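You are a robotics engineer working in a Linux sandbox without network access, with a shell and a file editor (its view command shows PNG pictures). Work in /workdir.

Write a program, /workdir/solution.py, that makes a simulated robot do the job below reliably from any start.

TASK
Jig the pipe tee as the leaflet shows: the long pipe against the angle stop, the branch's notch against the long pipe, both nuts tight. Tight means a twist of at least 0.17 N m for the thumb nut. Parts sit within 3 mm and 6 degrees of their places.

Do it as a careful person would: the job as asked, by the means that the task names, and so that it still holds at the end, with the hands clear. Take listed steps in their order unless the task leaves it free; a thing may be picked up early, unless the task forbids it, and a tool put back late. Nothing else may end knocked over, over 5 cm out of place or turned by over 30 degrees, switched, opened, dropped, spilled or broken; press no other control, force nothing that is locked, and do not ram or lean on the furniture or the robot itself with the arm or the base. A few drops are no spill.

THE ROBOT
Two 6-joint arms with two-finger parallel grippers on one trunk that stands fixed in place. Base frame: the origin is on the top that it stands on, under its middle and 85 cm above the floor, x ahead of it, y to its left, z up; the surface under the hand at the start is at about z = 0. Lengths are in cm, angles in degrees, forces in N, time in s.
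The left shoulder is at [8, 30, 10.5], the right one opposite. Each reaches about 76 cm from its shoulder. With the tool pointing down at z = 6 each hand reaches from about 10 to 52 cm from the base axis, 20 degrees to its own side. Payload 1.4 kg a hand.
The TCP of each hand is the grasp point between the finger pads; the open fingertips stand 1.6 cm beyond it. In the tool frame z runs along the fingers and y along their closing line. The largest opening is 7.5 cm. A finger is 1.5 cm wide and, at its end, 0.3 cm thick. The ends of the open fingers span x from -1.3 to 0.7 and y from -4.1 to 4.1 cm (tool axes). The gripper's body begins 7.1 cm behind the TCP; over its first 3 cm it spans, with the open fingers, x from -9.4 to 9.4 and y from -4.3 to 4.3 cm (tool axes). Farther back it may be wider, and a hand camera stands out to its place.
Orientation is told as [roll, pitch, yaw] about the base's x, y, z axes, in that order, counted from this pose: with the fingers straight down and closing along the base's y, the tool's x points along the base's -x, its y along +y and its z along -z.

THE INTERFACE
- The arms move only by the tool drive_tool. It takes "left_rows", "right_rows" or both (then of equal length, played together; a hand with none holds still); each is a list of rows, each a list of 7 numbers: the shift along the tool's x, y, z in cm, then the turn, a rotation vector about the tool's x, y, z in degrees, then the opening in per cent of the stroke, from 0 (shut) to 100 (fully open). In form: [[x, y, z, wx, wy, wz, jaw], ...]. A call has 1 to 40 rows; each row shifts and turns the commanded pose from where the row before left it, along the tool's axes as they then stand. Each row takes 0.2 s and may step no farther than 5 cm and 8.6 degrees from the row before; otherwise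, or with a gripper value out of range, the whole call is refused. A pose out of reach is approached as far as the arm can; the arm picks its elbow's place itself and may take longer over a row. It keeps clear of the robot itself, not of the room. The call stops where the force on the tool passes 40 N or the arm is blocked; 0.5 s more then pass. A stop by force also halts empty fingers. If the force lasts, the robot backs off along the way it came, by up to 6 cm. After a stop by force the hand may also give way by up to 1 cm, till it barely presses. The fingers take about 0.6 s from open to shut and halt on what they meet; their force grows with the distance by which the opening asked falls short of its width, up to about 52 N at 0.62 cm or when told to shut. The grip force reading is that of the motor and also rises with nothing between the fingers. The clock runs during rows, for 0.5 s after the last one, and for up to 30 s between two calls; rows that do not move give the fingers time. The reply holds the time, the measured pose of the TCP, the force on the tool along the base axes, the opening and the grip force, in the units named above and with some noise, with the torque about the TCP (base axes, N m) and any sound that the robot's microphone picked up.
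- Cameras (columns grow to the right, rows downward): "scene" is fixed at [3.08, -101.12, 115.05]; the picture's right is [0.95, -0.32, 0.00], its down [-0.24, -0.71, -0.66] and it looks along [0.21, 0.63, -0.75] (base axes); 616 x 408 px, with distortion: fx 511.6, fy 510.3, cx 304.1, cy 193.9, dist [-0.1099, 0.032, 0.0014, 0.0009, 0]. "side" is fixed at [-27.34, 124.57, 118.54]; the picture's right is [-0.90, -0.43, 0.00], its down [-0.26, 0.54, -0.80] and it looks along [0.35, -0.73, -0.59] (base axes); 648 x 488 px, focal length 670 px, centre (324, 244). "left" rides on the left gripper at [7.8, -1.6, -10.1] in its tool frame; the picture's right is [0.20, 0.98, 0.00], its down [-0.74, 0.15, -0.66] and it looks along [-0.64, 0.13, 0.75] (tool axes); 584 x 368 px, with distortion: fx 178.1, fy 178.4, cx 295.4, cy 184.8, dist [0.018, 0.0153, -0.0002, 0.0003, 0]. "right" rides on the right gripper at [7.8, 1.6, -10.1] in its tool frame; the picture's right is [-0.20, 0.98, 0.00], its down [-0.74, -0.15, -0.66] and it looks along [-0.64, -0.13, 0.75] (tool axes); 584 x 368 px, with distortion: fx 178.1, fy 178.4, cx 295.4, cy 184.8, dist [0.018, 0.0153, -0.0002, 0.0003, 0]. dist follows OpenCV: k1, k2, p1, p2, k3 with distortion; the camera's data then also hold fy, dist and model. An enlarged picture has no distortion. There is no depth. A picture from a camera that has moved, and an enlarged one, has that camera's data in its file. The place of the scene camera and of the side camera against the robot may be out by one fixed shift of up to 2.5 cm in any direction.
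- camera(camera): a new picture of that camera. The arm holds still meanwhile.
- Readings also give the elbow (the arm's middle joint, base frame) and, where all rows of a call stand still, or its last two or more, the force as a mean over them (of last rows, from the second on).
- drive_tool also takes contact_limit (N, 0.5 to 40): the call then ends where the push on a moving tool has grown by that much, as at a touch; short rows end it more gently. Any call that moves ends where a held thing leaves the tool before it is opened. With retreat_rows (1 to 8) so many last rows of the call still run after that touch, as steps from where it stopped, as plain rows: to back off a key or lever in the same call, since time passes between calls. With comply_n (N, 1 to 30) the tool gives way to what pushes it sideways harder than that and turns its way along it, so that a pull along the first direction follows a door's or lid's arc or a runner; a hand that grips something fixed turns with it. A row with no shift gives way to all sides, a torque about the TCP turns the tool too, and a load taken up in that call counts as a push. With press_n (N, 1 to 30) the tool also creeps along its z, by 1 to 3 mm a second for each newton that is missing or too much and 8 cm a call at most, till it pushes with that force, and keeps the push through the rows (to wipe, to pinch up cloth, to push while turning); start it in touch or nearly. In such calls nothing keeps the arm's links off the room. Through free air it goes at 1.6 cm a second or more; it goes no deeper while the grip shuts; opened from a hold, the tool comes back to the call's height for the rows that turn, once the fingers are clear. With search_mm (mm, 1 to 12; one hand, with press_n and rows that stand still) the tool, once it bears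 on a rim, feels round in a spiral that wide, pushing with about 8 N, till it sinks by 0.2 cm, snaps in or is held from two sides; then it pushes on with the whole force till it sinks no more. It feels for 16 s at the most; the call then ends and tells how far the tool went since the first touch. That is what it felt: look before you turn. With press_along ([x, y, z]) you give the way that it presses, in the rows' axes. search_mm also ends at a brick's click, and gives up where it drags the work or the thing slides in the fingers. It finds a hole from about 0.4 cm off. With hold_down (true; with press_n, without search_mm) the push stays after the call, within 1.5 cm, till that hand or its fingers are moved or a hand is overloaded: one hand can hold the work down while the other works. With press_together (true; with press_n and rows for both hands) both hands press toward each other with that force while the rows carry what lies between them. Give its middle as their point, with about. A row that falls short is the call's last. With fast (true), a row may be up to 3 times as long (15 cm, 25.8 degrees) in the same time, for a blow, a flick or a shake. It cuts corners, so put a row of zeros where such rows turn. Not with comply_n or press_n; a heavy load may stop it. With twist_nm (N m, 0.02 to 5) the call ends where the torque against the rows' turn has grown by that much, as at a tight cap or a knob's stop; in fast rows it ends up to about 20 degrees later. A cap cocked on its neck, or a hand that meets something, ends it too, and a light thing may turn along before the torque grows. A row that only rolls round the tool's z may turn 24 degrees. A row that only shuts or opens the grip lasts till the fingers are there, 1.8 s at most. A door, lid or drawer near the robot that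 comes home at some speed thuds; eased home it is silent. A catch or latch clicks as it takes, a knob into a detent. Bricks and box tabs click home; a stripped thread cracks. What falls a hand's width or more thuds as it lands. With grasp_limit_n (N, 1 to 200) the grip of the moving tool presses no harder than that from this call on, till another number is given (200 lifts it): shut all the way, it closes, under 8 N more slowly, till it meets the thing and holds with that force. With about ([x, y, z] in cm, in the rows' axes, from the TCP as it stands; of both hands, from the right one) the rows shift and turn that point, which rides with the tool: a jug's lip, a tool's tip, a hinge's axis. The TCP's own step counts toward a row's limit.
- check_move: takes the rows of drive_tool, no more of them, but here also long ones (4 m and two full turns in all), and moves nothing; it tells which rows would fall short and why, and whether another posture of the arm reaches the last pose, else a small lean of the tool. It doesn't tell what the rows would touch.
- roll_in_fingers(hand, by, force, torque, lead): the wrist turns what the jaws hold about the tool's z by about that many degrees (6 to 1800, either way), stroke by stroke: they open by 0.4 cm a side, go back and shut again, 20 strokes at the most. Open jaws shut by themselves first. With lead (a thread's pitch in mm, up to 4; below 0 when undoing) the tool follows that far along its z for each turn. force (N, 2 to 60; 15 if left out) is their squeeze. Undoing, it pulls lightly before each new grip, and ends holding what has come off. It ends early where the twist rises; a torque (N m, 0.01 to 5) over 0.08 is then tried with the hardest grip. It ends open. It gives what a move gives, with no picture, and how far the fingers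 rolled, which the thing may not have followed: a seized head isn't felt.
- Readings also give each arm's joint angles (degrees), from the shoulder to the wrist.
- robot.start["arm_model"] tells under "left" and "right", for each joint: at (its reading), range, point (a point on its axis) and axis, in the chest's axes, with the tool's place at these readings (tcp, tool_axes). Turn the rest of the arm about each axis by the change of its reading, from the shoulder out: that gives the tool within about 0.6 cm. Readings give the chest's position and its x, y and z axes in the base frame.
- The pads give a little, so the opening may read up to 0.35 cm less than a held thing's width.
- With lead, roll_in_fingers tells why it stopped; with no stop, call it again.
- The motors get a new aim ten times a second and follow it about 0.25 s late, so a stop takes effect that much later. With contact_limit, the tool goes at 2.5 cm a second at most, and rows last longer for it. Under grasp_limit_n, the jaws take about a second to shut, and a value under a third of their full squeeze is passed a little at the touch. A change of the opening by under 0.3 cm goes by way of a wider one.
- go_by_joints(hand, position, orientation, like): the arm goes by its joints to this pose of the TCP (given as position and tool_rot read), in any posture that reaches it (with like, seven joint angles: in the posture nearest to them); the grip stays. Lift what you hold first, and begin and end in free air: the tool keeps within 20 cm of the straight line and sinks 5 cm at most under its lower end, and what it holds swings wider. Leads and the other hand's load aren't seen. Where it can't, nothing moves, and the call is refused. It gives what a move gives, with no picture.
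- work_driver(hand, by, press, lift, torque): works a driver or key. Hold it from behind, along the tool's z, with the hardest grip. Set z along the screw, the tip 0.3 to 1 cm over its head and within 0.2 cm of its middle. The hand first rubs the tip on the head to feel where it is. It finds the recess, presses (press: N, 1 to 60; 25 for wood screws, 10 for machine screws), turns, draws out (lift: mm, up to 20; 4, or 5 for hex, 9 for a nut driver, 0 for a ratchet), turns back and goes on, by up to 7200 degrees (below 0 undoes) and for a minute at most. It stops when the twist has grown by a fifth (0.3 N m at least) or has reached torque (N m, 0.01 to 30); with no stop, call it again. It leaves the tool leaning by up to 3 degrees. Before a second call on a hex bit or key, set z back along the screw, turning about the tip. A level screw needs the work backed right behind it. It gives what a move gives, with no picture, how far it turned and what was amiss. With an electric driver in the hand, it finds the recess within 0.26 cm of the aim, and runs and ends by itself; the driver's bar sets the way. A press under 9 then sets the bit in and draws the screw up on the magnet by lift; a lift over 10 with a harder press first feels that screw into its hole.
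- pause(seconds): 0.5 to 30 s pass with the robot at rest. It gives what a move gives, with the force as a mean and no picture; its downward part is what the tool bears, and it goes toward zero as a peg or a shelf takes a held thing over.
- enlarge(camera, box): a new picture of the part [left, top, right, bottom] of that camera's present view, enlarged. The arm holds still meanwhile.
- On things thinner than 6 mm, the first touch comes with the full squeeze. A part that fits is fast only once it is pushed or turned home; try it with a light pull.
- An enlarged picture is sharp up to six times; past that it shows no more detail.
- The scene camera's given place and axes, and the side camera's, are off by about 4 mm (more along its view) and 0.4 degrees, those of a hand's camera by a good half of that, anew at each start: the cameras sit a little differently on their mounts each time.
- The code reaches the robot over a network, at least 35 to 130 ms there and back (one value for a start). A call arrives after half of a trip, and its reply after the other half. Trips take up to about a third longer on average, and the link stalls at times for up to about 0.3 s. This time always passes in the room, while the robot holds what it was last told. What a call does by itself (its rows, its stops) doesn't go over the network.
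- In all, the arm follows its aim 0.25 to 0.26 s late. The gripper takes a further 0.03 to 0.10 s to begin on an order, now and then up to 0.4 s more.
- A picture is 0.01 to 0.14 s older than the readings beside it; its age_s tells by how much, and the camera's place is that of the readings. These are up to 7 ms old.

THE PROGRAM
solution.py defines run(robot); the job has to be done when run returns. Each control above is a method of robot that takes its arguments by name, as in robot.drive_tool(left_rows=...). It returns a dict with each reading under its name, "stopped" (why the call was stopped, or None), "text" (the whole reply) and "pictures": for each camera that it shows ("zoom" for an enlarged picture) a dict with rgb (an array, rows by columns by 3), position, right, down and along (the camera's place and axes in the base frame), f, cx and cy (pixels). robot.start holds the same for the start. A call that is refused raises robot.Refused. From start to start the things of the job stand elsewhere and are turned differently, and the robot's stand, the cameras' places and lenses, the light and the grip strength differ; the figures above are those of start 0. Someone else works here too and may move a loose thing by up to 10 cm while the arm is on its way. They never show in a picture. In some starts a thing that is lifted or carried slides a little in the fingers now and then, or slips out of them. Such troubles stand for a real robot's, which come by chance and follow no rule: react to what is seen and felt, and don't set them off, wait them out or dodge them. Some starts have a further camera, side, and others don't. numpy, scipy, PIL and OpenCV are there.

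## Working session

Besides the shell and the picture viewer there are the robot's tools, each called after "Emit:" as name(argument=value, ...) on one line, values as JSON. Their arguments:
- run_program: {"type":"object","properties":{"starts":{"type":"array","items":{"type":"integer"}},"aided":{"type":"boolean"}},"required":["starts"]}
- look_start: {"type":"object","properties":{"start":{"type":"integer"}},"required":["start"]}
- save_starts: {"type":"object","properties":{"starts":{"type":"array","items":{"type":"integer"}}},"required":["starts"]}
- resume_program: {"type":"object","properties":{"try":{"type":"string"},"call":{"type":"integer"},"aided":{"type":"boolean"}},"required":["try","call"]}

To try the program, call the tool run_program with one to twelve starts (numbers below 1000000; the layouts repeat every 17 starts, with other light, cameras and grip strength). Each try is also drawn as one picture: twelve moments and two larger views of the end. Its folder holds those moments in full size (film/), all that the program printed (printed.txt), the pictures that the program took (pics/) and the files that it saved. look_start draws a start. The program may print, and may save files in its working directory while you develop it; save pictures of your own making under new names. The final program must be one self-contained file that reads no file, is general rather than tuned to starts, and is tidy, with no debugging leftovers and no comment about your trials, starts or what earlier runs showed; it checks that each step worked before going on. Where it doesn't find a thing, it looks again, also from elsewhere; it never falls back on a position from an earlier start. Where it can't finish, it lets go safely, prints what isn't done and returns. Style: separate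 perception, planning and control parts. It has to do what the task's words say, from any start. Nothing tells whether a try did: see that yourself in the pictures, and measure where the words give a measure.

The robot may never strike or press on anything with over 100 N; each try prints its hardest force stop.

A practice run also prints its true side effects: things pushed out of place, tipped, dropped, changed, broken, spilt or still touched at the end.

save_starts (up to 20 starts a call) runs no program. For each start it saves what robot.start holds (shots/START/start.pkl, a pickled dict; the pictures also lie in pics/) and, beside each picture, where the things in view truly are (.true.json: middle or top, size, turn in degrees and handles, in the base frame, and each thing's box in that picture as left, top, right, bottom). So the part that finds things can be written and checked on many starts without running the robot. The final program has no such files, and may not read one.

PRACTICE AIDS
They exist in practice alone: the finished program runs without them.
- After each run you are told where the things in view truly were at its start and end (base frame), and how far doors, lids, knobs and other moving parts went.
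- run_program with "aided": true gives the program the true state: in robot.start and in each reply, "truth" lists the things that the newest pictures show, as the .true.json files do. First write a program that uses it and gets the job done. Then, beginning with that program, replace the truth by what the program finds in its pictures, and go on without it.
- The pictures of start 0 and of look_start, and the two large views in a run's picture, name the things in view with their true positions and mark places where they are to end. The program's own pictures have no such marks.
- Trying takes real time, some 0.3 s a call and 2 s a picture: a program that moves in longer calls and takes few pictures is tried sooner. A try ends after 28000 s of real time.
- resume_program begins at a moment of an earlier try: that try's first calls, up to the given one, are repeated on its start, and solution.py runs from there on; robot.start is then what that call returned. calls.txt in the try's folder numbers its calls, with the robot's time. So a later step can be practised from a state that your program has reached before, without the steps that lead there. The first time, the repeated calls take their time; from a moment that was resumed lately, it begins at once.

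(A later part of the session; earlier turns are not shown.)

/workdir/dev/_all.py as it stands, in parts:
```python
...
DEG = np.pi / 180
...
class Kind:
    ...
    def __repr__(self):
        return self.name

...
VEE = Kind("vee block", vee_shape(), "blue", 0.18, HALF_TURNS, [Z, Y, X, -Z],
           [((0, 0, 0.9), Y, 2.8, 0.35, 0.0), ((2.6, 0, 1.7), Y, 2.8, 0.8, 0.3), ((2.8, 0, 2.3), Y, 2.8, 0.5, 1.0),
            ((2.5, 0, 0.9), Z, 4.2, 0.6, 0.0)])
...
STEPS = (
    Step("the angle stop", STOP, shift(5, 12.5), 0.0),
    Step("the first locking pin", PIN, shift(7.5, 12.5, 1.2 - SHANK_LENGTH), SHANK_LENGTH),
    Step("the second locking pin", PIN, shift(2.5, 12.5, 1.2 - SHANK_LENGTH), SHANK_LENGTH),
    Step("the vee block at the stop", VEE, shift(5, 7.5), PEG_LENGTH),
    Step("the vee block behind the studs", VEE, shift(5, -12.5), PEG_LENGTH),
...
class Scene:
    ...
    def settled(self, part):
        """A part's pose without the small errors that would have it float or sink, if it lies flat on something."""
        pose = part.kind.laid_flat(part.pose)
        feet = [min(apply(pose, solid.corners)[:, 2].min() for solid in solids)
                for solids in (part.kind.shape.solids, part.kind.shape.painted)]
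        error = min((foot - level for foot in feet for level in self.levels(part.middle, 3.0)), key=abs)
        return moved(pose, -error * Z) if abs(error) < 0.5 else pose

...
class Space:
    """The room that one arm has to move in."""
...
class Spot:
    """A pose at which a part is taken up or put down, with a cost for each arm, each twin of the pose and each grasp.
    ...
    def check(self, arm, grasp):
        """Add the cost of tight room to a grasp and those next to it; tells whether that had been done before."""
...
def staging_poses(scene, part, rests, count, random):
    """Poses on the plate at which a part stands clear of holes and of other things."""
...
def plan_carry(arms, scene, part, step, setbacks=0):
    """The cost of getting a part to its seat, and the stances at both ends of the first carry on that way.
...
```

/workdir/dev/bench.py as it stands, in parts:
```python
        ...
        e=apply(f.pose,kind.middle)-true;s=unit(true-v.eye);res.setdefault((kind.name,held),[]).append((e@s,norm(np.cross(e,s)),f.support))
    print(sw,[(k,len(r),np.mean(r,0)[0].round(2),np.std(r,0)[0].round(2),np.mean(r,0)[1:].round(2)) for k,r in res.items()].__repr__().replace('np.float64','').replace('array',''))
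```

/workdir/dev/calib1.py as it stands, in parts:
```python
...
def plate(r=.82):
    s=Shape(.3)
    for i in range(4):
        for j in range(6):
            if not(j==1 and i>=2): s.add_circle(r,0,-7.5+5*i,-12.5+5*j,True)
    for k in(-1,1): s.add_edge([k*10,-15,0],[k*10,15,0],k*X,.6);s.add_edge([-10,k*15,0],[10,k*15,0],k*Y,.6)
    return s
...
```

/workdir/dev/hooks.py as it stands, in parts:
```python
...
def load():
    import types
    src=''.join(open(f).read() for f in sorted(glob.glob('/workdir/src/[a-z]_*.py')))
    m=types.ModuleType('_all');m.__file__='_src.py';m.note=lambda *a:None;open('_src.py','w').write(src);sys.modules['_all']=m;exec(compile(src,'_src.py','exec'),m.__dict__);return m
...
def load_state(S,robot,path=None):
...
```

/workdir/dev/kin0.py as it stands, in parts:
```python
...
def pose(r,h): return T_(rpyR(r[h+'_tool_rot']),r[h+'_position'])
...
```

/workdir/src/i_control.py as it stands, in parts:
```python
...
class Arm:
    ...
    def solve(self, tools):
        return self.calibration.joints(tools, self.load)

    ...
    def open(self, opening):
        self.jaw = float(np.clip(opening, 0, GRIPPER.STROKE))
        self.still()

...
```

```bash
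cd /workdir/dev; cat lib.py | head -30; cat > off.py <<'E'
"""load a saved state offline"""
import sys,glob,os,time
sys.path[:0]=['/workdir/dev']
os.makedirs('/tmp/off',exist_ok=True);os.chdir('/tmp/off')
from hooks import *
S=load();globals().update({k:v for k,v in S.__dict__.items() if not k.startswith('__')})
def state(run,t=None):
    fs=sorted(glob.glob(f'/workdir/runs/{run}/state_*.pkl'),key=lambda f:float(f.split('_')[-1][:-4]))
    f=fs[-1] if t is None else min(fs,key=lambda f:abs(float(f.split('_')[-1][:-4])-t))
    T=float(f.split('_')[-1][:-4]);d=pickle.load(open(f'/workdir/runs/{run}/out.pkl','rb'))
    class R: start=[c[2] for c in d['calls'] if abs(c[2].get('time_s',-9)-T)<0.006][-1]
    return load_state(S,R,f)[0]
E
cat > t.py <<'E'
from off import *
job=state('024_start51');sc=job.scene
for a in job.arms: print(a.hand,np.degrees(a.kinematics.limits).T,a.calibration.values[:6]/DEG,a.calibration.values[6:12]/DEG,a.calibration.base,a.kinematics.points)
print(sc.plate)
step=STEPS[4]
for p in sc.parts:
    if p.kind is VEE and not p.step:
        spaces=[Space(sc,a,p) for a in job.workers]
        src=Spot(spaces,VEE,sc.settled(p),VEE.grasps);seat=Spot(spaces,VEE,sc.plate@step.seat,VEE.grasps,step.entry+2,'seat')
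        print(p.middle,[np.isfinite(x.least).sum(1) for x in (src,seat)],(np.isfinite(src.least)&np.isfinite(seat.least)).sum(1))
        for a in range(2):
            for g in range(len(src.widths)):
                if np.isfinite(src.least[a,g]): src.check(a,g)
        print('  checked',np.isfinite(src.least).sum(1),src.least.min(1))
        t0=time.time();print(plan_carry(job.workers,sc,p,step)[0],time.time()-t0)
E
python t.py
```

```text
import sys,glob,pickle,json,time
sys.path[:0]=['/workdir/dev']
_src=''.join(open(f).read() for f in sorted(glob.glob('/workdir/src/[a-z]_*.py')))
open('/workdir/dev/_all.py','w').write(_src+'\ndef note(*a): pass\n')
from _all import *
np.set_printoptions(precision=2,suppress=True,linewidth=170)
def draw(view,items,sc=1.5,solids=(),img=None):
    im=cv2.resize((view.rgb[...,::-1]*255).astype(np.uint8),None,fx=sc,fy=sc,interpolation=cv2.INTER_CUBIC) if img is None else img
    for it in items:
        shape,pose=it[:2];col=it[2] if len(it)>2 else (0,255,0)
        eye=apply(inverse(pose),view.eye);p=shape.samples(eye)[0];k=view.in_sight(apply(pose,p))
        for s in shape.screens: k[k]=~s.blocks(eye,p[k])
        for u in view.project(apply(pose,p[k]))[0]: cv2.circle(im,tuple(np.round(((u+.5)*sc-.5)*16).astype(int)),14,col,-1,cv2.LINE_AA,4)
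    for s in solids:
        u,d=view.project(s.corners)
        if d.min()>.5: cv2.polylines(im,[cv2.convexHull(np.round(((u+.5)*sc-.5)*16).astype(np.int32))],True,(255,0,255),1,cv2.LINE_AA,4)
    return im
def mont(ims,cols,out='/workdir/dev/a.png'):
    H=max(i.shape[0] for i in ims);W=max(i.shape[1] for i in ims);t=[]
    for i in ims: c=np.zeros((H,W,3),np.uint8);c[:i.shape[0],:i.shape[1]]=i;t.append(c)
    while len(t)%cols:t.append(t[0]*0)
    cv2.imwrite(out,np.vstack([np.hstack(t[i:i+cols]) for i in range(0,len(t),cols)]))
def loadpic(path):
    d=json.load(open(path[:-4]+'.json'));d['rgb']=cv2.imread(path)[...,::-1].copy();return d
import os
def run_dir(s): return sorted(glob.glob(f'/workdir/runs/*_start{s}'))[-1]
def pic_of(d,call,calls):
    """picture taken by the call-th call (1-based)"""
    n=sum(1 for c in calls[:call] if c[0] in('camera','enlarge'))
    fs=sorted(f for f in glob.glob(d+'/pics/*.png') if not os.path.basename(f).startswith('000'))
left [[-148.  -88.    2.  -88.    2. -118.]
 [  76.  118.  175.   88.  178.  118.]] [ 1.08  0.53  0.18 -0.16 -0.17 -2.19] [0.   0.01 0.06 0.16 0.4  0.  ] [ 8.04 29.83 -0.04] [[ 5.99 30.    6.4 ]
 [ 7.99 29.99 10.49]
 [19.01 29.92 34.48]
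 [44.12 29.78 36.89]
 [48.11 29.76 29.52]
 [44.18 29.77 25.96]]
right [[-148.  -88.    2.  -88.    2. -118.]
 [  76.  118.  175.   88.  178.  118.]] [-2.16 -0.48 -1.12  2.   -2.59 -1.56] [ 0.    0.1   0.12 -0.15  1.11 -0.  ] [  7.09 -30.01  -0.61] [[  5.99 -30.     6.4 ]
 [  7.99 -29.99  10.49]
 [ 19.07 -29.95  34.46]
 [ 44.15 -29.86  37.13]
 [ 48.14 -29.85  29.75]
 [ 44.21 -29.85  26.2 ]]
[[ 1.    0.02  0.   33.56]
 [-0.02  1.    0.   -9.6 ]
 [ 0.    0.    1.    3.  ]
 [ 0.    0.    0.    1.  ]]
[43.54 32.78  1.91] [array([46, 19]), array([32, 49])] [0 0]
  checked [33  0] [0.01  inf]
inf 11.29404592514038
[42.78 25.17  2.88] [array([91, 29]), array([32, 49])] [0 0]
  checked [72  0] [ 0. inf]
inf 9.524802207946777
```

```bash
cd /workdir/dev; cat > t.py <<'E'
from off import *
job=state('024_start51');sc=job.scene
step=STEPS[4]
p=[p for p in sc.parts if p.kind is VEE and not p.step][1]
spaces=[Space(sc,a,p) for a in job.workers]
seat=Spot(spaces,VEE,sc.plate@step.seat,VEE.grasps,step.entry+2,'seat')
g=VEE.grasps;print(len(g[0]))
for a in range(2):
    before=seat.least[a].copy()
    for i in range(len(g[0])):
        if np.isfinite(seat.least[a,i]): seat.check(a,i)
    print(a,[(i,round(before[i],1),round(seat.least[a,i],1),int(np.degrees(np.arccos(-g[0][i][2,2])))) for i in np.nonzero(np.isfinite(before))[0]].__repr__().replace('np.float64','').replace('np.int64',''))
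r=np.random.default_rng(0)
for rests,c in ((VEE.rests[:1],60),(VEE.rests[1:],40)):
    print(len(staging_poses(sc,p,rests,c,r)))
T=seat.tools[0]
for a in job.arms:
    up=np.argsort(T[:,2,2])[:8]
    for tw in range(2):
        j,m=a.solve(seat.tools[tw][up]);print(a.hand,np.degrees(j[:3]),m)
E
python t.py
```

```text
384
0 [((297), (8.8), (inf), 90), ((298), (8.8), (inf), 90), ((299), (8.8), (inf), 90), ((300), (8.7), (inf), 90), ((301), (8.7), (inf), 90), ((302), (8.7), (inf), 90), ((303), (8.7), (inf), 90), ((304), (8.7), (inf), 90), ((305), (8.7), (inf), 90), ((306), (8.7), (inf), 90), ((307), (8.7), (inf), 90), ((308), (8.7), (inf), 90), ((309), (8.8), (inf), 90), ((310), (9.2), (inf), 90), ((311), (9.5), (inf), 90), ((312), (9.7), (inf), 90), ((313), (9.9), (inf), 90), ((319), (9.6), (inf), 90), ((320), (8.6), (inf), 90), ((321), (8.4), (inf), 90), ((322), (8.4), (inf), 90), ((323), (8.4), (inf), 90), ((324), (8.4), (inf), 90), ((325), (8.4), (inf), 90), ((326), (8.4), (inf), 90), ((327), (8.4), (inf), 90), ((328), (8.6), (inf), 90), ((329), (8.8), (inf), 90), ((330), (8.8), (inf), 90), ((331), (8.7), (inf), 90), ((332), (8.9), (inf), 90), ((333), (9.3), (inf), 90)]
1 [((11), (0.3), (inf), 7), ((12), (0.0), (inf), 0), ((13), (0.0), (inf), 7), ((14), (0.2), (inf), 14), ((15), (0.6), (inf), 22), ((16), (1.0), (inf), 29), ((17), (1.6), (inf), 37), ((18), (2.1), (inf), 45), ((54), (2.1), (inf), 45), ((55), (1.6), (inf), 37), ((56), (1.0), (inf), 30), ((57), (0.6), (inf), 22), ((58), (0.2), (inf), 14), ((59), (0.0), (inf), 7), ((60), (0.0), (inf), 0), ((61), (0.3), (inf), 7), ((106), (1.2), (inf), 14), ((107), (0.1), (inf), 7), ((108), (0.0), (inf), 0), ((109), (0.0), (inf), 7), ((110), (0.2), (inf), 14), ((111), (0.6), (inf), 22), ((112), (1.0), (inf), 29), ((113), (1.6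), (inf), 37), ((114), (2.1), (inf), 45), ((150), (2.1), (inf), 45), ((151), (1.6), (inf), 37), ((152), (1.0), (inf), 30), ((153), (0.6), (inf), 22), ((154), (0.2), (inf), 14), ((155), (0.0), (inf), 7), ((156), (0.0), (inf), 0), ((157), (0.9), (inf), 7), ((203), (0.3), (inf), 7), ((204), (0.0), (inf), 0), ((205), (0.0), (inf), 7), ((206), (0.2), (inf), 14), ((207), (0.6), (inf), 22), ((208), (1.0), (inf), 29), ((209), (1.6), (inf), 37), ((210), (2.1), (inf), 45), ((246), (2.1), (inf), 45), ((247), (1.6), (inf), 37), ((248), (1.0), (inf), 30), ((249), (0.6), (inf), 22), ((250), (0.2), (inf), 14), ((251), (0.0), (inf), 7), ((252), (0.0), (inf), 0), ((253), (1.2), (inf), 7)]
60
120
left [[  53.2    72.11   13.32   94.17   90.17   55.28]
 [  62.38   71.43   13.31   94.83   90.14 -115.54]
 [  60.     70.72   13.31   95.55   90.16 -117.92]] [-90. -90. -90. -90. -90. -90. -90. -90.]
left [[  64.88   69.87   13.32   96.39   90.12 -113.05]
 [  55.25   72.73   13.32   93.54   90.15   57.33]
 [  57.4    71.22   13.32   95.06   90.13   59.48]] [-90. -90. -90. -90. -90. -90. -90. -90.]
right [[  13.4    27.33   83.43   67.81   92.54   14.04]
 [  18.54    4.07  116.58   58.25   92.56 -160.82]
 [  16.96    9.02  108.03   61.77   92.56 -162.4 ]] [ 20.19 -42.82 -44.4   22.34 -44.3   25.54 -41.41 -43.27]
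right [[  20.45   -2.31  120.15   61.12   92.55 -158.91]
 [  14.35   21.78   94.41   62.46   92.53   14.99]
 [  15.45   15.5   100.04   63.2    92.52   16.09]] [-40.91  25.54  24.8  -41.06  26.65 -42.82  16.73  16.91]
```

```bash
cd /workdir/dev; cat > t.py <<'E'
from off import *
job=state('024_start51');sc=job.scene
for p in sc.parts: print(p.kind,p.middle,p.pose[:3,2])
for b in sc.boards: print(b[:3,3],b[:3,0])
E
python t.py; grep "guess" ../runs/024_start51/log.txt | head -30 | cut -c1-150
```

```text
angle stop [38.82  2.4   5.3 ] [0. 0. 1.]
vee block [43.54 32.78  1.91] [-0.01  0.01  1.  ]
vee block [42.78 25.17  2.88] [-0.    0.01  1.  ]
vee block [38.72 -2.2   3.89] [0. 0. 1.]
locking pin [36.33  2.85  4.4 ] [0. 0. 1.]
locking pin [41.33  2.74  4.4 ] [0. 0. 1.]
bridge clamp [ 20.08 -47.93   2.64] [-0.01 -0.01  1.  ]
thumb nut [23.   18.46  2.91] [-0.03 -0.03  1.  ]
thumb nut [27.79 18.05  2.82] [-0.03  0.03  1.  ]
long pipe [ 33.84 -38.48   3.26] [ 0.99 -0.16  0.  ]
branch pipe [ 37.37 -20.28   3.95] [-1.   -0.02  0.04]
[ 32.96 -43.5    1.6 ] [0.16 0.99 0.  ]
[34.23 20.88  2.04] [0.03 1.   0.  ]
[78 172s 410r] guess angle stop 0.6367118627296082 0.63 [24.49 25.61  4.35]
[78 172s 412r] guess vee block 0.6263710239115123 0.66 [42.78 25.17  2.88]
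[78 172s 415r] guess vee block 0.5638768885504559 0.76 [43.54 32.78  1.91]
[78 172s 416r] guess vee block 0.5216094610966263 0.58 [30.84 25.44  2.92]
[78 172s 418r] guess vee block 0.4615390695631504 0.0 [43.52 32.78  1.92]
[78 172s 419r] guess vee block 0.3715666694272336 0.0 [43.49 32.78  1.95]
[78 172s 420r] guess vee block 0.32921415546605093 0.0 [41.1  32.71  0.38]
[78 172s 421r] guess locking pin 0.6521167399761507 0.68 [20.36  8.07  2.91]
[78 172s 423r] guess locking pin 0.5706188929847732 0.63 [40.15  8.45  2.85]
[78 172s 428r] guess bridge clamp 0.4464441698772751 0.57 [ 20.08 -47.93   2.64]
[78 172s 430r] guess bridge clamp 0.2696916396080826 0.0 [ 19.46 -46.42   2.69]
[78 172s 432r] guess bridge clamp 0.2376026722687938 0.2 [ 20.4  -49.04   4.93]
[78 172s 434r] guess bridge clamp 0.22938693793461865 0.14 [33.88 13.13  2.54]
[78 172s 436r] guess thumb nut 0.5936216991032578 0.54 [23.   18.46  2.91]
[78 172s 437r] guess thumb nut 0.5777032287170489 0.53 [27.79 18.05  2.82]
[78 172s 438r] guess thumb nut 0.4227396587645269 0.15 [ 21.05 -50.12   5.1 ]
[78 172s 439r] guess thumb nut 0.37238616055498525 0.0 [ 19.27 -46.43   4.6 ]
[78 172s 439r] guess thumb nut 0.335955027520706 0.34 [ 18.96 -48.9    1.05]
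[78 172s 441r] guess long pipe 0.5600734450867295 0.59 [ 33.84 -38.48   3.26]
[78 172s 443r] guess long pipe 0.40597963411774896 0.14 [34.72  0.79  4.06]
[78 172s 444r] guess long pipe 0.3787167030490107 0.19 [ 33.06 -20.04   4.26]
[78 172s 445r] guess long pipe 0.37168157456649675 0.19 [ 39.35 -13.09   5.49]
[78 172s 450r] guess branch pipe 0.4493413007611202 0.26 [37.92  0.42  3.37]
[78 172s 452r] guess branch pipe 0.4216338555018108 0.45 [ 37.37 -20.28   3.95]
[78 172s 453r] guess branch pipe 0.40776874638266025 0.32 [41.38  0.23  3.46]
[78 172s 454r] guess branch pipe 0.4022008177513877 0.16 [33.46 -0.53  4.4 ]
[196 380s 854r] guess vee block 0.6111010686601932 0.77 [43.49 32.96  1.64]
[205 410s 906r] guess vee block 0.5716881711689186 0.75 [43.44 32.97  1.74]
[214 443s 964r] guess vee block 0.6649267160475574 0.63 [42.74 25.17  2.65]
[223 475s 1016r] guess vee block 0.6428228940303067 0.63 [42.8  25.27  2.6 ]
```

```bash
cd /workdir; cat > dev/lt <<'E'
#!/bin/bash
# lt RUN from to [drop]: log between two sim times
awk -v a=$2 -v b=$3 '{ if (match($0,/^\[[0-9]+ [0-9]+s/)) { split($0,x," "); t=x[2]+0 } if (t>=a && t<=b) print }' /workdir/runs/$1/log.txt | grep -v "${4:-alight\|plate \|STATE\|step \|done }" | sed 's/np.float64//g; s/array//g; s/  */ /g; s/\[ /[/g; s/ [0-9]*r\]/]/; s/(\[/[/g; s/\])/]/g' | cut -c1-${W:-150}
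E
chmod +x dev/lt; for s in 52 54 56 57 59 63; do echo == $s; grep "trouble" runs/024_start$s/log.txt | grep -v "note(\|Runtime\|troubles" | cut -c1-110; done; grep -h "guess.* pipe" runs/024*/log.txt | awk '{print $5,$(NF-3),$(NF-2),$(NF-1),$NF,$8}' | head -0
```

```text
== 52
[210 380s 818r] trouble a vee block is not where it was
[348 668s 1249r] trouble a vee block is not where it was
[493 904s 1614r] trouble a bridge clamp is not where it was
[511 932s 1677r] trouble a bridge clamp is not where it was
[520 974s 1732r] trouble a bridge clamp is not where it was
[529 1015s 1782r] trouble a bridge clamp is not where it was
[538 1055s 1835r] trouble a bridge clamp is not where it was
== 54
[222 408s 844r] trouble a vee block is not where it was
[236 431s 880r] trouble a vee block is not where it was
== 56
[306 549s 1134r] trouble the branch does not sit right
[543 974s 1815r] trouble no hand can turn the nut
[544 976s 1817r] trouble no hand can turn the nut
[545 978s 1818r] trouble no hand can turn the nut
[546 980s 1820r] trouble no hand can turn the nut
[547 982s 1821r] trouble no hand can turn the nut
== 57
[325 560s 1124r] trouble a long pipe is not where it was
[338 584s 1159r] trouble a long pipe is not where it was
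[351 611s 1201r] trouble a long pipe is not where it was
[364 637s 1238r] trouble a long pipe is not where it was
[377 662s 1272r] trouble a long pipe is not where it was
== 59
[227 429s 878r] trouble a vee block is not where it was
[242 457s 921r] trouble a vee block is not where it was
[276 514s 1019r] trouble a vee block is not where it was
[293 556s 1074r] trouble a vee block is not where it was
[323 609s 1167r] trouble a vee block is not where it was
== 63
[303 502s 1026r] trouble the vee block does not go home
[439 703s 1342r] trouble the vee block does not go home
[467 743s 1425r] trouble a vee block is not where it was
[635 1012s 1732r] trouble the fingers did not close on the bridge clamp as they should
[646 1026s 1748r] trouble the fingers did not close on the bridge clamp as they should
[669 1058s 1802r] trouble the bridge clamp has slid too far in the fingers
[696 1123s 1892r] trouble a bridge clamp is not where it was
[970 1606s 2628r] trouble the thumb nut does not go home
[981 1637s 2688r] trouble a thumb nut is not where it was
```

```bash
cd /workdir; dev/lt 024_start52 360 670 "alight\|plate \|STATE\|step \|done \|hover\|guess\|err\|joint\|feel\|width\|grasp"; echo; dev/lt 024_start52 860 935 "alight\|plate \|STATE\|step \|done \|guess"
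```

```text
[200 362s] 0.81 vee block sup 0.81 n 199 [39.86 46.54 2.11] d [0.25 0.19 -0.13] [-0.38 -0.26 -0.02]
[203 366s] 0.79 vee block sup 0.79 n 190 [39.83 46.58 2.06] d [-0.03 0.04 -0.05] [-0.47 -0.03 0.21]
[208 372s] 0.85 vee block sup 0.85 n 101 [39.99 46.63 4.76] d [0. -0.03 -0.01] [0.12 0.03 0.12]
[209 376s] stopped: drive_tool stopped in row 16 (left hand): the held thing left the tool; the commanded pose is now the measured one
[210 380s] trouble a vee block is not where it was
[220 394s] parts [('angl', [38.3, 17.4, 5.3]), ('vee ', [38.6, -7.2, 3.9]), ('vee ', [38.3, 12.8, 3.9]), ('lock', [35.8, 17.8, 4.4]), ('lock', [40.8, 
[231 420s] parts [('angl', [38.3, 17.4, 5.3]), ('vee ', [38.6, -7.2, 3.9]), ('vee ', [38.3, 12.8, 3.9]), ('lock', [35.8, 17.8, 4.4]), ('lock', [40.8, 
[242 446s] parts [('angl', [38.3, 17.4, 5.3]), ('vee ', [38.6, -7.2, 3.9]), ('vee ', [38.3, 12.8, 3.9]), ('lock', [35.8, 17.8, 4.4]), ('lock', [40.8, 
[253 474s] parts [('angl', [38.3, 17.4, 5.3]), ('vee ', [38.6, -7.2, 3.9]), ('vee ', [38.3, 12.8, 3.9]), ('lock', [35.8, 17.8, 4.4]), ('lock', [40.8, 
[264 503s] parts [('angl', [38.3, 17.4, 5.3]), ('vee ', [38.6, -7.2, 3.9]), ('vee ', [38.3, 12.8, 3.9]), ('lock', [35.8, 17.8, 4.4]), ('lock', [40.8, 
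[275 529s] parts [('angl', [38.3, 17.4, 5.3]), ('vee ', [38.6, -7.2, 3.9]), ('vee ', [38.3, 12.8, 3.9]), ('lock', [35.8, 17.8, 4.4]), ('lock', [40.8, 
[286 555s] parts [('angl', [38.3, 17.4, 5.3]), ('vee ', [38.6, -7.2, 3.9]), ('vee ', [38.3, 12.8, 3.9]), ('lock', [35.8, 17.8, 4.4]), ('lock', [40.8, 
[286 555s] route vee block 14.7 [('l', 0.0), ('l', 0.0), ('l', 0.8), ('l', 2.1), ('r', 2.5), ('r', 1.8)]
[289 567s] 0.81 vee block sup 0.90 n 179 [43.79 24.05 3.03] d [0.18 0.11 0. ] [0.03 0.08 -1.12]
[292 570s] 0.75 vee block sup 0.83 n 177 [43.84 24.06 3.03] d [0.05 0.01 -0. ] [0.1 0.62 0.11]
[297 577s] 0.62 vee block sup 0.67 n 117 [43.81 24.06 5.65] d [0.03 0.02 0.01] [0.05 0.22 0.07]
[299 584s] 0.63 vee block sup 0.70 n 120 [27.49 12.66 8.59] d [-0.01 -0. -0.01] [0.04 -0.15 -0.18]
[302 587s] 0.56 vee block sup 0.63 n 120 [27.44 12.59 6.62] d [0. 0.01 -0.02] [0.03 -0.16 -0.04]
[308 594s] 0.59 vee block sup 0.66 n 164 [27.4 12.59 6.03] d [-0.04 -0.04 -0.04] [0.01 -0.09 -0.18]
[308 594s] put [0.01 -0.06 -0.06 -0.01 0.09 0.25]
[308 594s] route vee block 11.7 [('l', 0.8), ('l', 2.1), ('r', 2.5), ('r', 1.8)]
[311 605s] 0.60 vee block sup 0.77 n 163 [27.48 12.73 6.06] d [0.08 0.13 0.02] [-0.14 0.09 0.36]
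[316 612s] 0.49 vee block sup 0.70 n 151 [27.47 12.68 6.06] d [-0.01 -0.04 -0. ] [-0.16 0.66 0.04]
[322 619s] 0.51 vee block sup 0.70 n 86 [27.54 12.94 8.92] d [-0.01 -0.03 -0.02] [0.04 0.1 0.03]
[324 626s] 0.46 vee block sup 0.73 n 86 [25.03 -0.48 9.08] d [0.01 -0. -0.02] [0.07 -0.21 0.32]
[329 633s] 0.50 vee block sup 0.73 n 86 [25.84 -1.08 7.01] d [0. -0. -0.] [0.02 -0.09 0.26]
[334 640s] 0.50 vee block sup 0.75 n 87 [25.47 -0.92 7.13] d [-0. -0.01 -0. ] [0.02 -0.08 0.2 ]
[340 647s] 0.71 vee block sup 0.87 n 174 [25.43 -1.54 6.67] d [-0.14 -0.43 0.13] [-0.3 0.09 0.27]
[340 647s] put [0.04 0.67 -0.03 0.3 -0.09 -0.39]
[340 647s] route vee block 4.7 [('r', 2.6), ('r', 2.0)]
[340 647s] path -0.029876710743660384 [25.39 -1.21 11.88] [15.74 15.37 20.79]
[346 666s] 0.64 free vee block sup 0.73 n 221 [25.63 -0.73 6.78] d [0.21 0.81 0.1 ] [0.1 -0.06 -1.68]
[348 668s] 0.36 vee block sup 0.53 n 221 [25.58 -0.62 6.73] d [-0.06 0.11 -0.04] [0.15 -0.24 0. ]
[348 668s] trouble a vee block is not where it was

[466 861s] slide 1.56 -0.08 True [2.6 1.4 2.4] -0.07143023099584855
[467 862s] slide -0.08 -0.24 False [-2.6 -3. -2.6] -0.09650537224563749
[468 863s] slide -0.24 -0.32 False [-4.1 -2.3 -1.1] -0.06184658677337129
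[469 864s] feel 0.06 [-1.5 1.5 3.3] False
[478 875s] study branch pipe sup 0.68 n 215 [31.68 5.23 6.6 ] axis [1. 0.02 -0. ] x [-0.01 0.02 -1. ] [0.68 0.67 0.67 0.66 0.6 0.59]
 err [0.02 0.02 0. ] true [-1.8 0. 3.6] yaw -90.0 tilt 90
[478 875s] put [-0.06 -0.02 -0.02 -1.13 -0.3 -0.04]
[478 875s] route bridge clamp 4.5 [('r', 1.3), ('r', 1.1)]
[481 886s] 0.90 free bridge clamp sup 0.93 n 225 [33.07 -36.88 1.96] d [0.64 -0.04 0.11] [-0.41 -0.05 -0.85]
 err [0.07 -0.01 -0.1 ] true [-1.1 -42.1 -2. ] yaw 8.0 tilt 0
[484 890s] 0.80 bridge clamp sup 0.83 n 225 [33.06 -36.95 2. ] d [-0.01 -0.06 0.04] [-0.84 -0.13 -0.19]
 err [0.06 -0.09 -0.06] true [-1.1 -42.1 -2. ] yaw 8.0 tilt 0
[484 890s] joint bridge clamp sup 0.76 n 450 [32.9 -36.9 2.2] d [-0.17 0.06 0.2 ] [-0.86 0.62 0.03]
 err [-0.12 -0.04 0.14] true [-1.1 -42.1 -2. ] yaw 8.0 tilt 0
[487 895s] feel -0.01 [-0.1 -0.4 2. ] False
[488 895s] joint bridge clamp sup 0.74 n 675 [33.02 -36.89 2.03] d [0.14 0.03 -0.17] [-0.27 0.1 0.1 ]
 err [0.02 -0.02 -0.03] true [-1.1 -42.1 -2. ] yaw 8.0 tilt 0
[488 895s] at grasp [0.17 0.02 -0.16 0.83 -0.18 0.1 ]
[489 897s] width 2.11 2.2
[491 898s] 0.83 bridge clamp sup 0.87 n 151 [33.17 -36.95 4.94] d [0.02 -0.01 0.03] [-0.07 -0.02 0.25]
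 err [0.06 0.01 -0.02] true [-1. -42.2 0.9] yaw 8.0 tilt 0
[492 902s] stopped: drive_tool stopped in row 12 (right hand): the held thing left the tool; the commanded pose is now the measured one
[493 904s] trouble a bridge clamp is not where it was
[503 920s] parts [('angl', [38.3, 17.4, 5.3]), ('vee ', [38.6, -7.2, 3.9]), ('vee ', [38.3, 12.8, 3.9]), ('lock', [35.8, 17.8, 4.4]), ('lock', [40.8, 
[511 932s] parts [('angl', [38.3, 17.4, 5.3]), ('vee ', [38.6, -7.2, 3.9]), ('vee ', [38.3, 12.8, 3.9]), ('lock', [35.8, 17.8, 4.4]), ('lock', [40.8, 
[511 932s] route bridge clamp inf []
[511 932s] trouble a bridge clamp is not where it was
```

```bash
cd /workdir; D="alight\|plate \|STATE\|step \|done \|hover\|joint\|feel\|width\|grasp\|parts"; dev/lt 024_start52 905 975 "$D"; echo == 54;  dev/lt 024_start54 390 450 "$D"; echo == 57; dev/lt 024_start57 540 612 "$D"; grep "guess.*long pipe" runs/024_start57/log.txt | head -3
```

```text
[503 920s] guess bridge clamp 0.0607454998818291 0.09 [41.17 -20.27 3.96]
[511 932s] guess bridge clamp 0.623959668375069 0.68 [37.53 -25.03 2.65]
[511 932s] route bridge clamp inf []
[511 932s] trouble a bridge clamp is not where it was
[520 974s] guess bridge clamp 0.6475536277658563 0.67 [37.57 -25.1 2.65]
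[520 974s] route bridge clamp inf []
[520 974s] trouble a bridge clamp is not where it was
== 54
[214 392s] 0.71 vee block sup 0.71 n 171 [37.66 -21.63 3.02] d [0.01 0.01 0.02] [0.04 -0.02 0.12]
 err [0.01 0.01 0. ] true [5. -12.5 0.9] yaw 180.0 tilt 0
[214 392s] put [-0.01 -0.01 -0.02 -0.04 0.02 -0.12]
[214 392s] route vee block 0.6 [('l', 0.0), ('l', 0.3)]
[220 406s] 0.40 vee block sup 0.48 n 201 [26.84 25.91 1.99] d [0. -0.14 0.05] [-0.29 0.11 -0.63]
 err [-0.09 -0.14 -0.13] true [-5.7 35.2 0. ] yaw -107.0 tilt 0
[222 408s] 0.36 vee block sup 0.46 n 188 [26.88 26. 2. ] d [0.04 0.09 0.01] [-0.14 0. 0.37]
 err [-0.05 -0.05 -0.11] true [-5.7 35.2 0. ] yaw -107.0 tilt 0
[222 408s] trouble a vee block is not where it was
[231 423s] guess vee block 0.5557527011253922 0.63 [26.9 26. 2.87]
[231 423s] route vee block 0.8 [('l', 0.0), ('l', 0.3)]
[234 429s] 0.41 vee block sup 0.48 n 202 [26.87 25.99 2. ] d [-0.03 -0.01 0.02] [-0.32 0.02 0.1 ]
 err [-0.06 -0.06 -0.11] true [-5.7 35.2 0. ] yaw -107.0 tilt 0
[236 431s] 0.35 vee block sup 0.44 n 189 [26.88 25.97 2.01] d [0.01 -0.03 0.01] [-0.15 -0.09 -0.08]
 err [-0.05 -0.09 -0.1 ] true [-5.7 35.2 0. ] yaw -107.0 tilt 0
[236 431s] trouble a vee block is not where it was
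[245 445s] guess vee block 0.5662426198932937 0.63 [26.89 26.02 2.92]
[245 445s] route vee block 1.3 [('l', 0.0), ('l', 0.3)]
== 57
[312 540s] 0.78 vee block sup 0.78 n 161 [28.07 -3.08 4.68] d [0. -0.01 -0. ] [-0.02 -0.05 0.03]
 err [0. -0.07 0.06] true [-2.5 -0.1 2.5] yaw -90.0 tilt 0
[315 544s] 0.77 vee block sup 0.78 n 161 [28.08 -2.96 4.64] d [0.01 -0.01 0.01] [-0.04 0.02 -0.01]
 err [0.01 -0.06 0.02] true [-2.5 0. 2.5] yaw -90.0 tilt 1
[317 547s] lowered 0.06367077140425836
[321 551s] 0.74 vee block sup 0.74 n 204 [28.1 -2.88 3.02] d [0.03 0.02 0.02] [-0.09 0.09 0. ]
 err [0.03 0.02 0. ] true [-2.5 0. 0.9] yaw -90.0 tilt 0
[321 551s] put [-0.03 -0.02 -0.02 0.09 -0.09 -0. ]
[325 560s] study long pipe sup 0.61 n 241 [23.03 -28.91 2.73] axis [0.99 -0.12 -0. ] x [0. -0. 1.] [0.61 0.42]
 err [-0.06 0.09 -0.57] true [-6.3 -26.3 0.3] yaw -94.0 tilt 90
[325 560s] route long pipe inf []
[325 560s] trouble a long pipe is not where it was
[334 575s] guess long pipe 0.6349841367401599 0.72 [23.2 -28.94 3.41]
[338 584s] study long pipe sup 0.63 n 230 [23.04 -28.87 2.69] axis [0.99 -0.12 -0. ] x [0. -0. 1.] [0.63 0.41]
 err [-0.05 0.13 -0.61] true [-6.3 -26.3 0.3] yaw -94.0 tilt 90
[338 584s] route long pipe inf []
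[338 584s] trouble a long pipe is not where it was
[347 601s] guess long pipe 0.6346246515662576 0.69 [23.1 -28.95 3.34]
[351 611s] study long pipe sup 0.59 n 229 [23.05 -28.9 2.65] axis [0.99 -0.12 0. ] x [-0. 0. 1.] [0.59 0.41]
 err [-0.04 0.1 -0.65] true [-6.3 -26.3 0.3] yaw -94.0 tilt 90
[351 611s] route long pipe inf []
[351 611s] trouble a long pipe is not where it was
[64 134s 312r] guess long pipe 0.6421135465407537 0.72 [ 23.04 -29.17   3.51]
[334 575s 1143r] guess long pipe 0.6349841367401599 0.72 [ 23.2  -28.94   3.41]
[347 601s 1183r] guess long pipe 0.6346246515662576 0.69 [ 23.1  -28.95   3.34]
```

```bash
cd /workdir; D="alight\|plate \|STATE\|step \|done \|joint\|feel\|width\|grasp\|parts"; dev/lt 024_start59 385 610 "$D"
```

```text
[202 386s] 0.65 vee block sup 0.65 n 254 [23.76 -6.85 4.36] d [0.11 -0.17 0.06] [0.09 0.2 -0.15]
 err [0.12 -0.04 0.15] true [-7.6 2.3 2.1] yaw 122.0 tilt 0
[204 388s] 0.65 vee block sup 0.66 n 254 [23.74 -6.74 4.33] d [-0.02 0.11 -0.03] [0.28 -0.02 0.35]
 err [0.1 0.07 0.12] true [-7.6 2.3 2.1] yaw 122.0 tilt 0
 err [0.14 -0.06 -0.01] true [-7.6 2.3 2.1] yaw 122.0 tilt 0
 err [0.13 0.01 0. ] true [-7.6 2.3 2.1] yaw 122.0 tilt 0
[209 394s] 0.64 vee block sup 0.64 n 191 [23.85 -6.74 7.05] d [0.04 0.07 0. ] [0.08 0.08 0.01]
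 err [0.11 -0.01 0.04] true [-7.5 2.4 4.9] yaw 122.0 tilt 0
[211 398s] 0.81 vee block sup 0.81 n 194 [35.69 -22.13 6.52] d [0. -0.03 0. ] [-0.03 0.06 -0.03]
 err [-0.04 0.09 0.11] true [5. -12.7 4.3] yaw 180.0 tilt 0
[211 398s] hover [0.05 0.11 -1.82 -0.13 -0.16 0.19]
[213 400s] 0.76 vee block sup 0.76 n 197 [35.7 -21.99 4.74] d [-0.01 0.01 -0.02] [0.12 0.24 0.09]
 err [-0.03 0.14 0.02] true [5. -12.6 2.6] yaw 180.0 tilt 0
[213 400s] hover [0.04 -0.04 -0.04 -0.13 -0.3 -0.28]
[215 403s] lowered 0.013601931212276597
[219 407s] 0.79 vee block sup 0.79 n 198 [35.76 -22. 3.03] d [0.02 0.03 0.03] [-0.04 0.09 -0.05]
 err [0.02 0.03 0.02] true [5. -12.5 0.9] yaw -180.0 tilt 0
[219 407s] put [-0.02 -0.03 -0.03 0.04 -0.09 0.05]
[219 407s] route vee block 14.7 [('l', 2.3), ('l', 3.4), ('r', 0.8), ('r', 2.1), ('r', 0.0), ('r', 0.1)]
[225 426s] 0.54 vee block sup 0.61 n 184 [37.57 34.94 1.33] d [0.05 -0.16 -0.2 ] [0.45 -0.31 -0.03]
 err [-0.17 -0.03 -0.06] true [5.2 45.4 -1.6] yaw 172.0 tilt 90
[227 429s] 0.38 vee block sup 0.46 n 174 [37.58 34.95 1.3 ] d [0.01 0.01 -0.04] [0.38 -0.31 -0.13]
 err [-0.15 -0.02 -0.09] true [5.2 45.4 -1.6] yaw 172.0 tilt 90
[227 429s] trouble a vee block is not where it was
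[236 442s] guess vee block 0.42428098072834675 0.65 [37.79 35.85 1.3 ]
[236 442s] route vee block 12.6 [('l', 2.3), ('l', 1.0), ('r', 2.1), ('r', 0.8), ('r', 0.0), ('r', 0.0)]
[239 453s] 0.48 vee block sup 0.56 n 183 [37.61 34.99 1.29] d [-0.04 0.01 -0.01] [0.3 -0.39 0.04]
 err [-0.13 0.02 -0.1 ] true [5.2 45.4 -1.6] yaw 172.0 tilt 90
[242 457s] 0.36 vee block sup 0.45 n 174 [37.57 34.9 1.29] d [-0.04 -0.08 -0. ] [0.34 -0.31 -0.19]
 err [-0.16 -0.07 -0.1 ] true [5.2 45.4 -1.6] yaw 172.0 tilt 90
[242 457s] trouble a vee block is not where it was
[251 470s] guess vee block 0.4156887963139323 0.65 [37.84 35.82 1.31]
[251 470s] route vee block 17.6 [('l', 0.0), ('l', 0.0), ('r', 1.1), ('r', 2.4), ('l', 2.4), ('l', 2.8)]
[254 484s] 0.74 vee block sup 0.81 n 201 [37.6 35.02 1.43] d [-0.09 0.08 0.12] [0.45 -0.41 0.08]
 err [-0.14 0.06 0.04] true [5.2 45.4 -1.6] yaw 172.0 tilt 90
[256 486s] 0.79 vee block sup 0.81 n 201 [37.54 35.03 1.39] d [-0.05 0.01 -0.05] [0.46 -0.31 0.08]
 err [-0.19 0.07 -0. ] true [5.2 45.4 -1.6] yaw 172.0 tilt 90
 err [-0.08 0.07 -0.09] true [5.2 45.4 -1.6] yaw 172.0 tilt 90
 err [-0.06 0.06 -0.12] true [5.2 45.4 -1.6] yaw 172.0 tilt 90
[263 495s] 0.62 vee block sup 0.74 n 184 [37.71 35.04 3.98] d [-0.01 -0.01 0.02] [-0.04 0.1 -0.65]
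 err [-0.02 0.07 -0.02] true [5.2 45.4 1. ] yaw 172.0 tilt 90
[265 501s] 0.41 free vee block sup 0.58 n 175 [25.04 -4.44 6.45] d [0.14 0.1 -0.51] [8.14 -8.49 0.39]
 err [0.08 0.02 0.05] true [-5.7 4.1 3.4] yaw 48.0 tilt 89
[265 501s] hover [0.13 -0.25 -1.46 -8.45 9.05 -0.09]
[268 505s] 0.40 vee block sup 0.58 n 175 [25.31 -4.6 4.97] d [-0. 0. -0.01] [-0.06 -0.07 0.04]
 err [0.06 0.08 -0.03] true [-5.4 3.9 2. ] yaw 48.0 tilt 90
[268 505s] hover [-0.14 -0.09 0.01 -0.42 0.11 -0.41]
[270 507s] 0.40 vee block sup 0.58 n 175 [25.21 -4.65 4.91] d [-0. -0. -0.01] [-0.05 -0.05 0.04]
 err [0.05 0.02 0.01] true [-5.5 3.9 1.9] yaw 48.0 tilt 89
[270 507s] hover [-0.03 -0.03 0.08 0.31 0.19 -0.16]
[276 514s] 0.34 vee block sup 0.53 n 157 [25.27 -4.71 4.43] d [-0.02 -0.02 0.05] [-0.1 0.08 -0.13]
 err [0.02 0.05 0.03] true [-5.4 3.8 1.4] yaw 47.0 tilt 90
[276 514s] trouble a vee block is not where it was
[288 544s] guess vee block 0.6241702154002269 0.67 [25.87 -5.42 4.44]
[288 544s] route vee block 11.5 [('r', 2.3), ('r', 1.7), ('l', 2.3), ('l', 1.2)]
[291 554s] 0.54 vee block sup 0.55 n 159 [25.35 -4.7 4.44] d [0.11 0.1 -0. ] [0.16 -0.22 -0.33]
 err [0.08 0.06 0.04] true [-5.4 3.8 1.4] yaw 47.0 tilt 90
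[293 556s] 0.32 vee block sup 0.38 n 155 [25.15 -4.69 4.44] d [-0.2 0.01 0. ] [0.01 -0.11 0.35]
 err [-0.12 0.07 0.04] true [-5.4 3.8 1.4] yaw 47.0 tilt 90
[293 556s] trouble a vee block is not where it was
[302 573s] guess vee block 0.6822769112461375 0.68 [25.87 -5.38 4.41]
[302 573s] route vee block 14.1 [('r', 1.1), ('r', 1.7), ('l', 1.9), ('l', 2.8)]
[305 584s] 0.72 vee block sup 0.73 n 165 [25.18 -4.7 4.43] d [-0.05 0.06 0.02] [0.05 -0.06 0.03]
 err [-0.08 0.06 0.03] true [-5.4 3.8 1.4] yaw 47.0 tilt 90
[307 586s] 0.61 vee block sup 0.62 n 156 [25.14 -4.63 4.46] d [-0.04 0.07 0.03] [0.18 -0.01 0.17]
 err [-0.12 0.13 0.06] true [-5.4 3.8 1.4] yaw 47.0 tilt 90
 err [-0.08 0.1 0.03] true [-5.4 3.8 1.4] yaw 47.0 tilt 90
 err [-0.09 0.08 0.04] true [-5.4 3.8 1.4] yaw 47.0 tilt 90
[312 592s] 0.44 vee block sup 0.50 n 164 [24.95 -4.97 7.03] d [-0.02 0.03 0. ] [-0.02 -0.06 0.7 ]
 err [-0.1 0.09 0.03] true [-5.6 3.5 4. ] yaw 48.0 tilt 90
[312 592s] path -0.032746139968359955 [23.55 -7.68 7.74] [33.39 -7.11 11.97]
[314 599s] 0.39 vee block sup 0.57 n 165 [33.8 -8.12 9.04] d [0.07 -0.06 0.01] [-0.01 -0.08 -0.36]
 err [-0.05 -0.02 0.05] true [2.9 2.2 6. ] yaw 162.0 tilt 90
[314 599s] hover [-0.06 -0.05 -1.8 -0.59 -0.82 0.2 ]
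[317 603s] 0.35 vee block sup 0.48 n 165 [33.77 -8.18 7.27] d [0. -0.01 -0.01] [-0.02 0.08 -0.15]
 err [-0.08 -0.08 0.07] true [2.9 2.2 4.2] yaw -114.0 tilt 90
[317 603s] hover [-0.03 0. -0.03 -0.08 -0.28 -0.1 ]
[323 609s] 0.33 vee block sup 0.44 n 178 [34.1 -8.16 6.75] d [0.12 0.07 -0.01] [0.38 0.11 -0.46]
 err [-0.04 -0.05 0.05] true [3.2 2.2 3.7] yaw 151.0 tilt 90
[323 609s] trouble a vee block is not where it was
[323 609s] ks=tasks,start=int(os.getcwd().split('start')[-1]))
 ~~~~^^^^^^^^^^^^^^^^^^^^^^^^^^^^^^^^^^^^^^^^^^^^^^^^^^^^^^^^^^^^^^^^^^^^^^^^^^^^^^^^^^^^^^^^^^^^^^^^^^^^^^^^^^^^^^^^^^^^^^^^^^^^^^^^^^^^^^^^^^^^^^^^^
 File "<string>", line 1, in <module>
 File "solution.py", line 15, in tasks
 if a<=i<b and not(i<9 and job.seated(S.STEPS[i]): L['troubles']=0;job.persist(name,f);save(name)
 ~~~~~~~~~~~^^^^^^^^
 File "_src.py", line 2359, in persist
 note("trouble", trouble)
 ~~~~^^^^^^^^^^^^^^^^^^^^
 File "/workdir/dev/hooks.py", line 47, in note
 if L['troubles']>json.load(open('/workdir/dev/cfg.json')).get('troubles',3): raise RuntimeError('too many troubles')
 ^^^^^^^^^^^^^^^^^^^^^^^^^^^^^^^^^^^^^^^
RuntimeError: too many troubles
```

```bash
cd /workdir; cat dev/show.py; sed -n 95,233p src/d_vision.py
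```

```text
"""show.py RUN call call ... : pictures with the fits drawn"""
from lib import *
def show(d,calls,sc=1.0,cols=3,raw=False):
    d=d if '/' in d else '/workdir/runs/'+d
    o=pickle.load(open(d+'/out.pkl','rb'));ims=[];K={k.name:k for k in KINDS}
    for c in calls:
        ns=[n for n in o['notes'] if n[1]['call']==c]
        if not ns: p=pic_of(d,c,o['calls']);im=cv2.resize(p['rgb'][...,::-1],None,fx=sc,fy=sc)
        else:
            v=view_of(d,ns[-1][1],o['calls']);items=[]
            if not raw:
              for n in ns:
                T=v.pose@inverse(n[1]['pose'])
                items.append((PLATE,T@n[2],(255,0,255)) if n[0]=='plate' else (K[n[4]].shape,T@n[2]))
            im=draw(v,items,sc)
        cv2.putText(im,str(c),(5,20),0,.7,(0,255,255),2);ims.append(cv2.resize(im,(int(584*sc),int(368*sc))))
    mont(ims,cols)
if __name__=='__main__':
    a=[x for x in sys.argv[2:] if x[0]!='-'];show(sys.argv[1],list(map(int,a)),1.0 if len(a)>4 else 1.4,3 if len(a)>4 else 2,'-r' in sys.argv)

    @staticmethod
    def read(image, pixels):
        flat = np.clip(pixels, -1, 5000).astype(np.float32).reshape(-1, pixels.shape[-2], 2)
        values = cv2.remap(image, flat[..., 0], flat[..., 1], cv2.INTER_LINEAR, borderMode=cv2.BORDER_REPLICATE)
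        return values.reshape(pixels.shape[:-1] + image.shape[2:])

    def in_sight(self, points, hiders=()):
        pixels, depth = self.project(points)
        seen = (depth > 2) & (self.read(self.valid, pixels) > 0.99)
        local = apply(inverse(self.pose), points)
        for solids, eye, ends in ((self.riders, np.zeros(3), local), (hiders, self.eye, points)):
            for solid in solids:
                seen[seen] = ~solid.blocks(eye, ends[seen], 0.08)
        return seen

    def colour(self, name):
        if self.latest[0] != name:
            self.latest = (name, colour_map(self.rgb, name))
        return self.latest[1]

    def free(self):
        """Where the picture shows the room rather than the hand."""
        small = self.size // 4
        pixels = (lattice(range(small[0]), range(small[1]), [0])[:, :2] + 0.5) * self.size / small - 0.5
        ends, hidden = 40 * self.local_rays(pixels), np.zeros(len(pixels), bool)
        for solid in self.riders:
            hidden |= solid.blocks(np.zeros(3), ends, 0.2)
        shown = (~hidden).reshape(small).T.astype(np.float32)
        return self.valid * (cv2.resize(shown, self.rgb.shape[1::-1]) > 0.9)

    def sample(self, colour, points):
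        """The colour's map at an array of world points, and whether the picture shows each."""
        pixels, depth = self.project(points)
        return self.read(self.colour(colour), pixels), self.read(self.free, pixels) * (depth > 2)


class Fit:
    """The outcome of an edge fit: the pose, its information matrix, the share of the edges in sight that were found,
    and the number of edge points in sight."""

    def __init__(self, pose, information=np.zeros((6, 6)), support=0.0, count=0):
        self.pose, self.information, self.support, self.count = pose, information, support, count


def edge_evidence(view, shape, pose, colour, reach, pivot, hiders):
    """For each visible edge point: how a twist about the pivot and a swelling of the outline move it across the edge
    (pixels), where there are edges in the picture within reach (cm), and how likely each is."""
    eye = apply(inverse(pose), view.eye)
    points, tangents, outward = shape.samples(eye)
    keep = view.in_sight(apply(pose, points), hiders)
    for screen in shape.screens:
        keep[keep] = ~screen.blocks(eye, points[keep])
    keep &= norm(np.cross(tangents, unit(points - eye))) > 0.15
    points, tangents, outward = points[keep], tangents[keep], outward[keep]
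    if len(points) < 4:
        return None
    across = unit(np.cross(tangents, points - eye))
    outside = np.sign(np.sum(outward * across, 1))
    if shape.painted:
        covered = [np.any([solid.blocks(eye, eye + 3 * (points + side * 0.09 * across - eye), 0.0)
                           for solid in shape.painted], 0) for side in (-1, 1)]
        outside = covered[0].astype(float) - covered[1]

    world = apply(pose, points)
    pixels, depth = view.project(world)
    along = unit(view.project(apply(pose, points + 0.01 * tangents))[0] - pixels)
    normal = np.c_[-along[:, 1], along[:, 0]]
    normal *= np.sign(np.sum((view.project(apply(pose, points + 0.01 * across))[0] - pixels) * normal, 1))[:, None]
    scale = view.focal[0] / depth
    pull = np.c_[normal * view.focal, -np.sum(normal * (pixels - view.centre), 1)] / depth[:, None]
    pull = pull @ view.pose[:3, :3].T
    jacobian = np.c_[pull, np.cross(world - pivot, pull), outside * scale]

    half = int(np.clip(np.ceil(reach * np.percentile(scale, 80)), 3, 45)) + 2
    steps = np.arange(-half, half + 1)
    spread = np.clip(0.05 * scale, 0.7, 2.0)[:, None] * along
    lines = pixels[:, None] + steps[:, None] * normal[:, None]
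    lines = np.stack([lines - spread[:, None], lines, lines + spread[:, None]])
    profile = view.read(view.rgb, lines).mean(0)
    change = np.gradient(profile, axis=1)
    slope = norm(change)
    if colour == "bright":
        slope *= change.sum(2) * outside[:, None] <= 0
    contrast = slope / (norm(profile) * 0.025 + 0.012)
    likely = contrast ** 2 / (contrast ** 2 + 1.5)
    tint = np.pad(view.read(view.colour(colour), lines).mean(0), ((0, 0), (2, 2)), "edge")
    drop = (tint[:, :-4] - tint[:, 4:]) * outside[:, None]
    plain = 0.75 if colour == "steel" else 0.12  # steel mirrors what is around it, so its colour tells little
    likely *= np.where(outside[:, None] != 0, plain + (1 - plain) * ramp(drop, 0.0, 0.5), 0.6)
    before, here, after = slope[:, :-2], slope[:, 1:-1], slope[:, 2:]
    peak = (here > before) & (here >= after) & np.all((lines[1] > 0) & (lines[1] < view.size - 1), -1)[:, 1:-1]
    offsets = steps[1:-1] + 0.5 * (before - after) / np.minimum(before - 2 * here + after, -1e-9) * peak
    likely = likely[:, 1:-1] * peak * (np.abs(steps[1:-1]) <= np.maximum(reach * scale, 3)[:, None] + 1)
    best = np.argsort(-likely, 1)[:, :5]
    expected = np.where(outside != 0, 1.0, 0.6)
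    return jacobian, np.take_along_axis(offsets, best, 1), np.take_along_axis(likely, best, 1), scale, expected


def prior_information(sigmas, axes=np.eye(4)):
    """Information matrix of a twist, from standard deviations in cm and degrees along a pose's axes."""
    axes = np.kron(np.eye(2), axes[:3, :3])
    return axes @ np.diag((np.array(sigmas, float) * [1, 1, 1, DEG, DEG, DEG]) ** -2.0) @ axes.T


def fit_shape(views, shape, pose, colour, prior, reaches=(0.8, 0.3, 0.12), pivot=None, hiders=()):
    """Fit a shape's pose to the edges in the views. The prior holds for a twist about the pivot.

    Glare and chamfers make outlines look fatter or thinner, so each view has a swelling of its own."""
    to_pivot = inverse(pose) @ frame(position=pose[:3, 3] if pivot is None else pivot)
    start, result = pose @ to_pivot, Fit(pose)
    for reach in reaches:
        handle = pose @ to_pivot
        found = [edge_evidence(view, shape, pose, colour, reach, handle[:3, 3], hiders) for view in views]
        found = [item for item in found if item]
        if not found:
            return Fit(pose)
        jacobian, offsets, likely, scale, expected = (np.concatenate(column) for column in zip(*found))
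        jacobian = np.c_[jacobian[:, :6], linalg.block_diag(*(item[0][:, 6:] for item in found))]
        stiffness = linalg.block_diag(prior, np.eye(len(found)) / SWELLING ** 2)
        pull = np.r_[prior @ difference(start, handle), np.zeros(len(found))]
        noise = np.hypot(0.6, 0.02 * scale)
        change = np.zeros(len(pull))
        for width in np.geomspace(reach * 0.6, reach * 0.2, 8):
            sigma = np.maximum(width * scale, noise * 1.2)
            miss = offsets - (jacobian @ change)[:, None]
            share = likely * np.exp(-0.5 * (miss / sigma[:, None]) ** 2)
            share /= share.sum(1, keepdims=True) + 0.15
            weight = share.sum(1) / np.maximum(sigma * 0.6, noise) ** 2 / 4
            aim = np.sum(share * offsets, 1) / np.maximum(share.sum(1), 1e-9)
            total = jacobian.T @ (jacobian * weight[:, None]) + stiffness
            change = np.linalg.solve(total, jacobian.T @ (weight * aim) + pull)
            change[6:] = np.clip(change[6:], -2 * SWELLING, 2 * SWELLING)
        pose = nudge(handle, change[:6]) @ inverse(to_pivot)
        miss = (offsets - (jacobian @ change)[:, None]) / (noise * 1.6)[:, None]
        support = np.max(likely * np.exp(-0.5 * miss ** 2), 1).sum() / expected.sum()
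        result = Fit(pose, np.linalg.inv(np.linalg.inv(total)[:6, :6]) - prior, support, len(scale))
    return result
```

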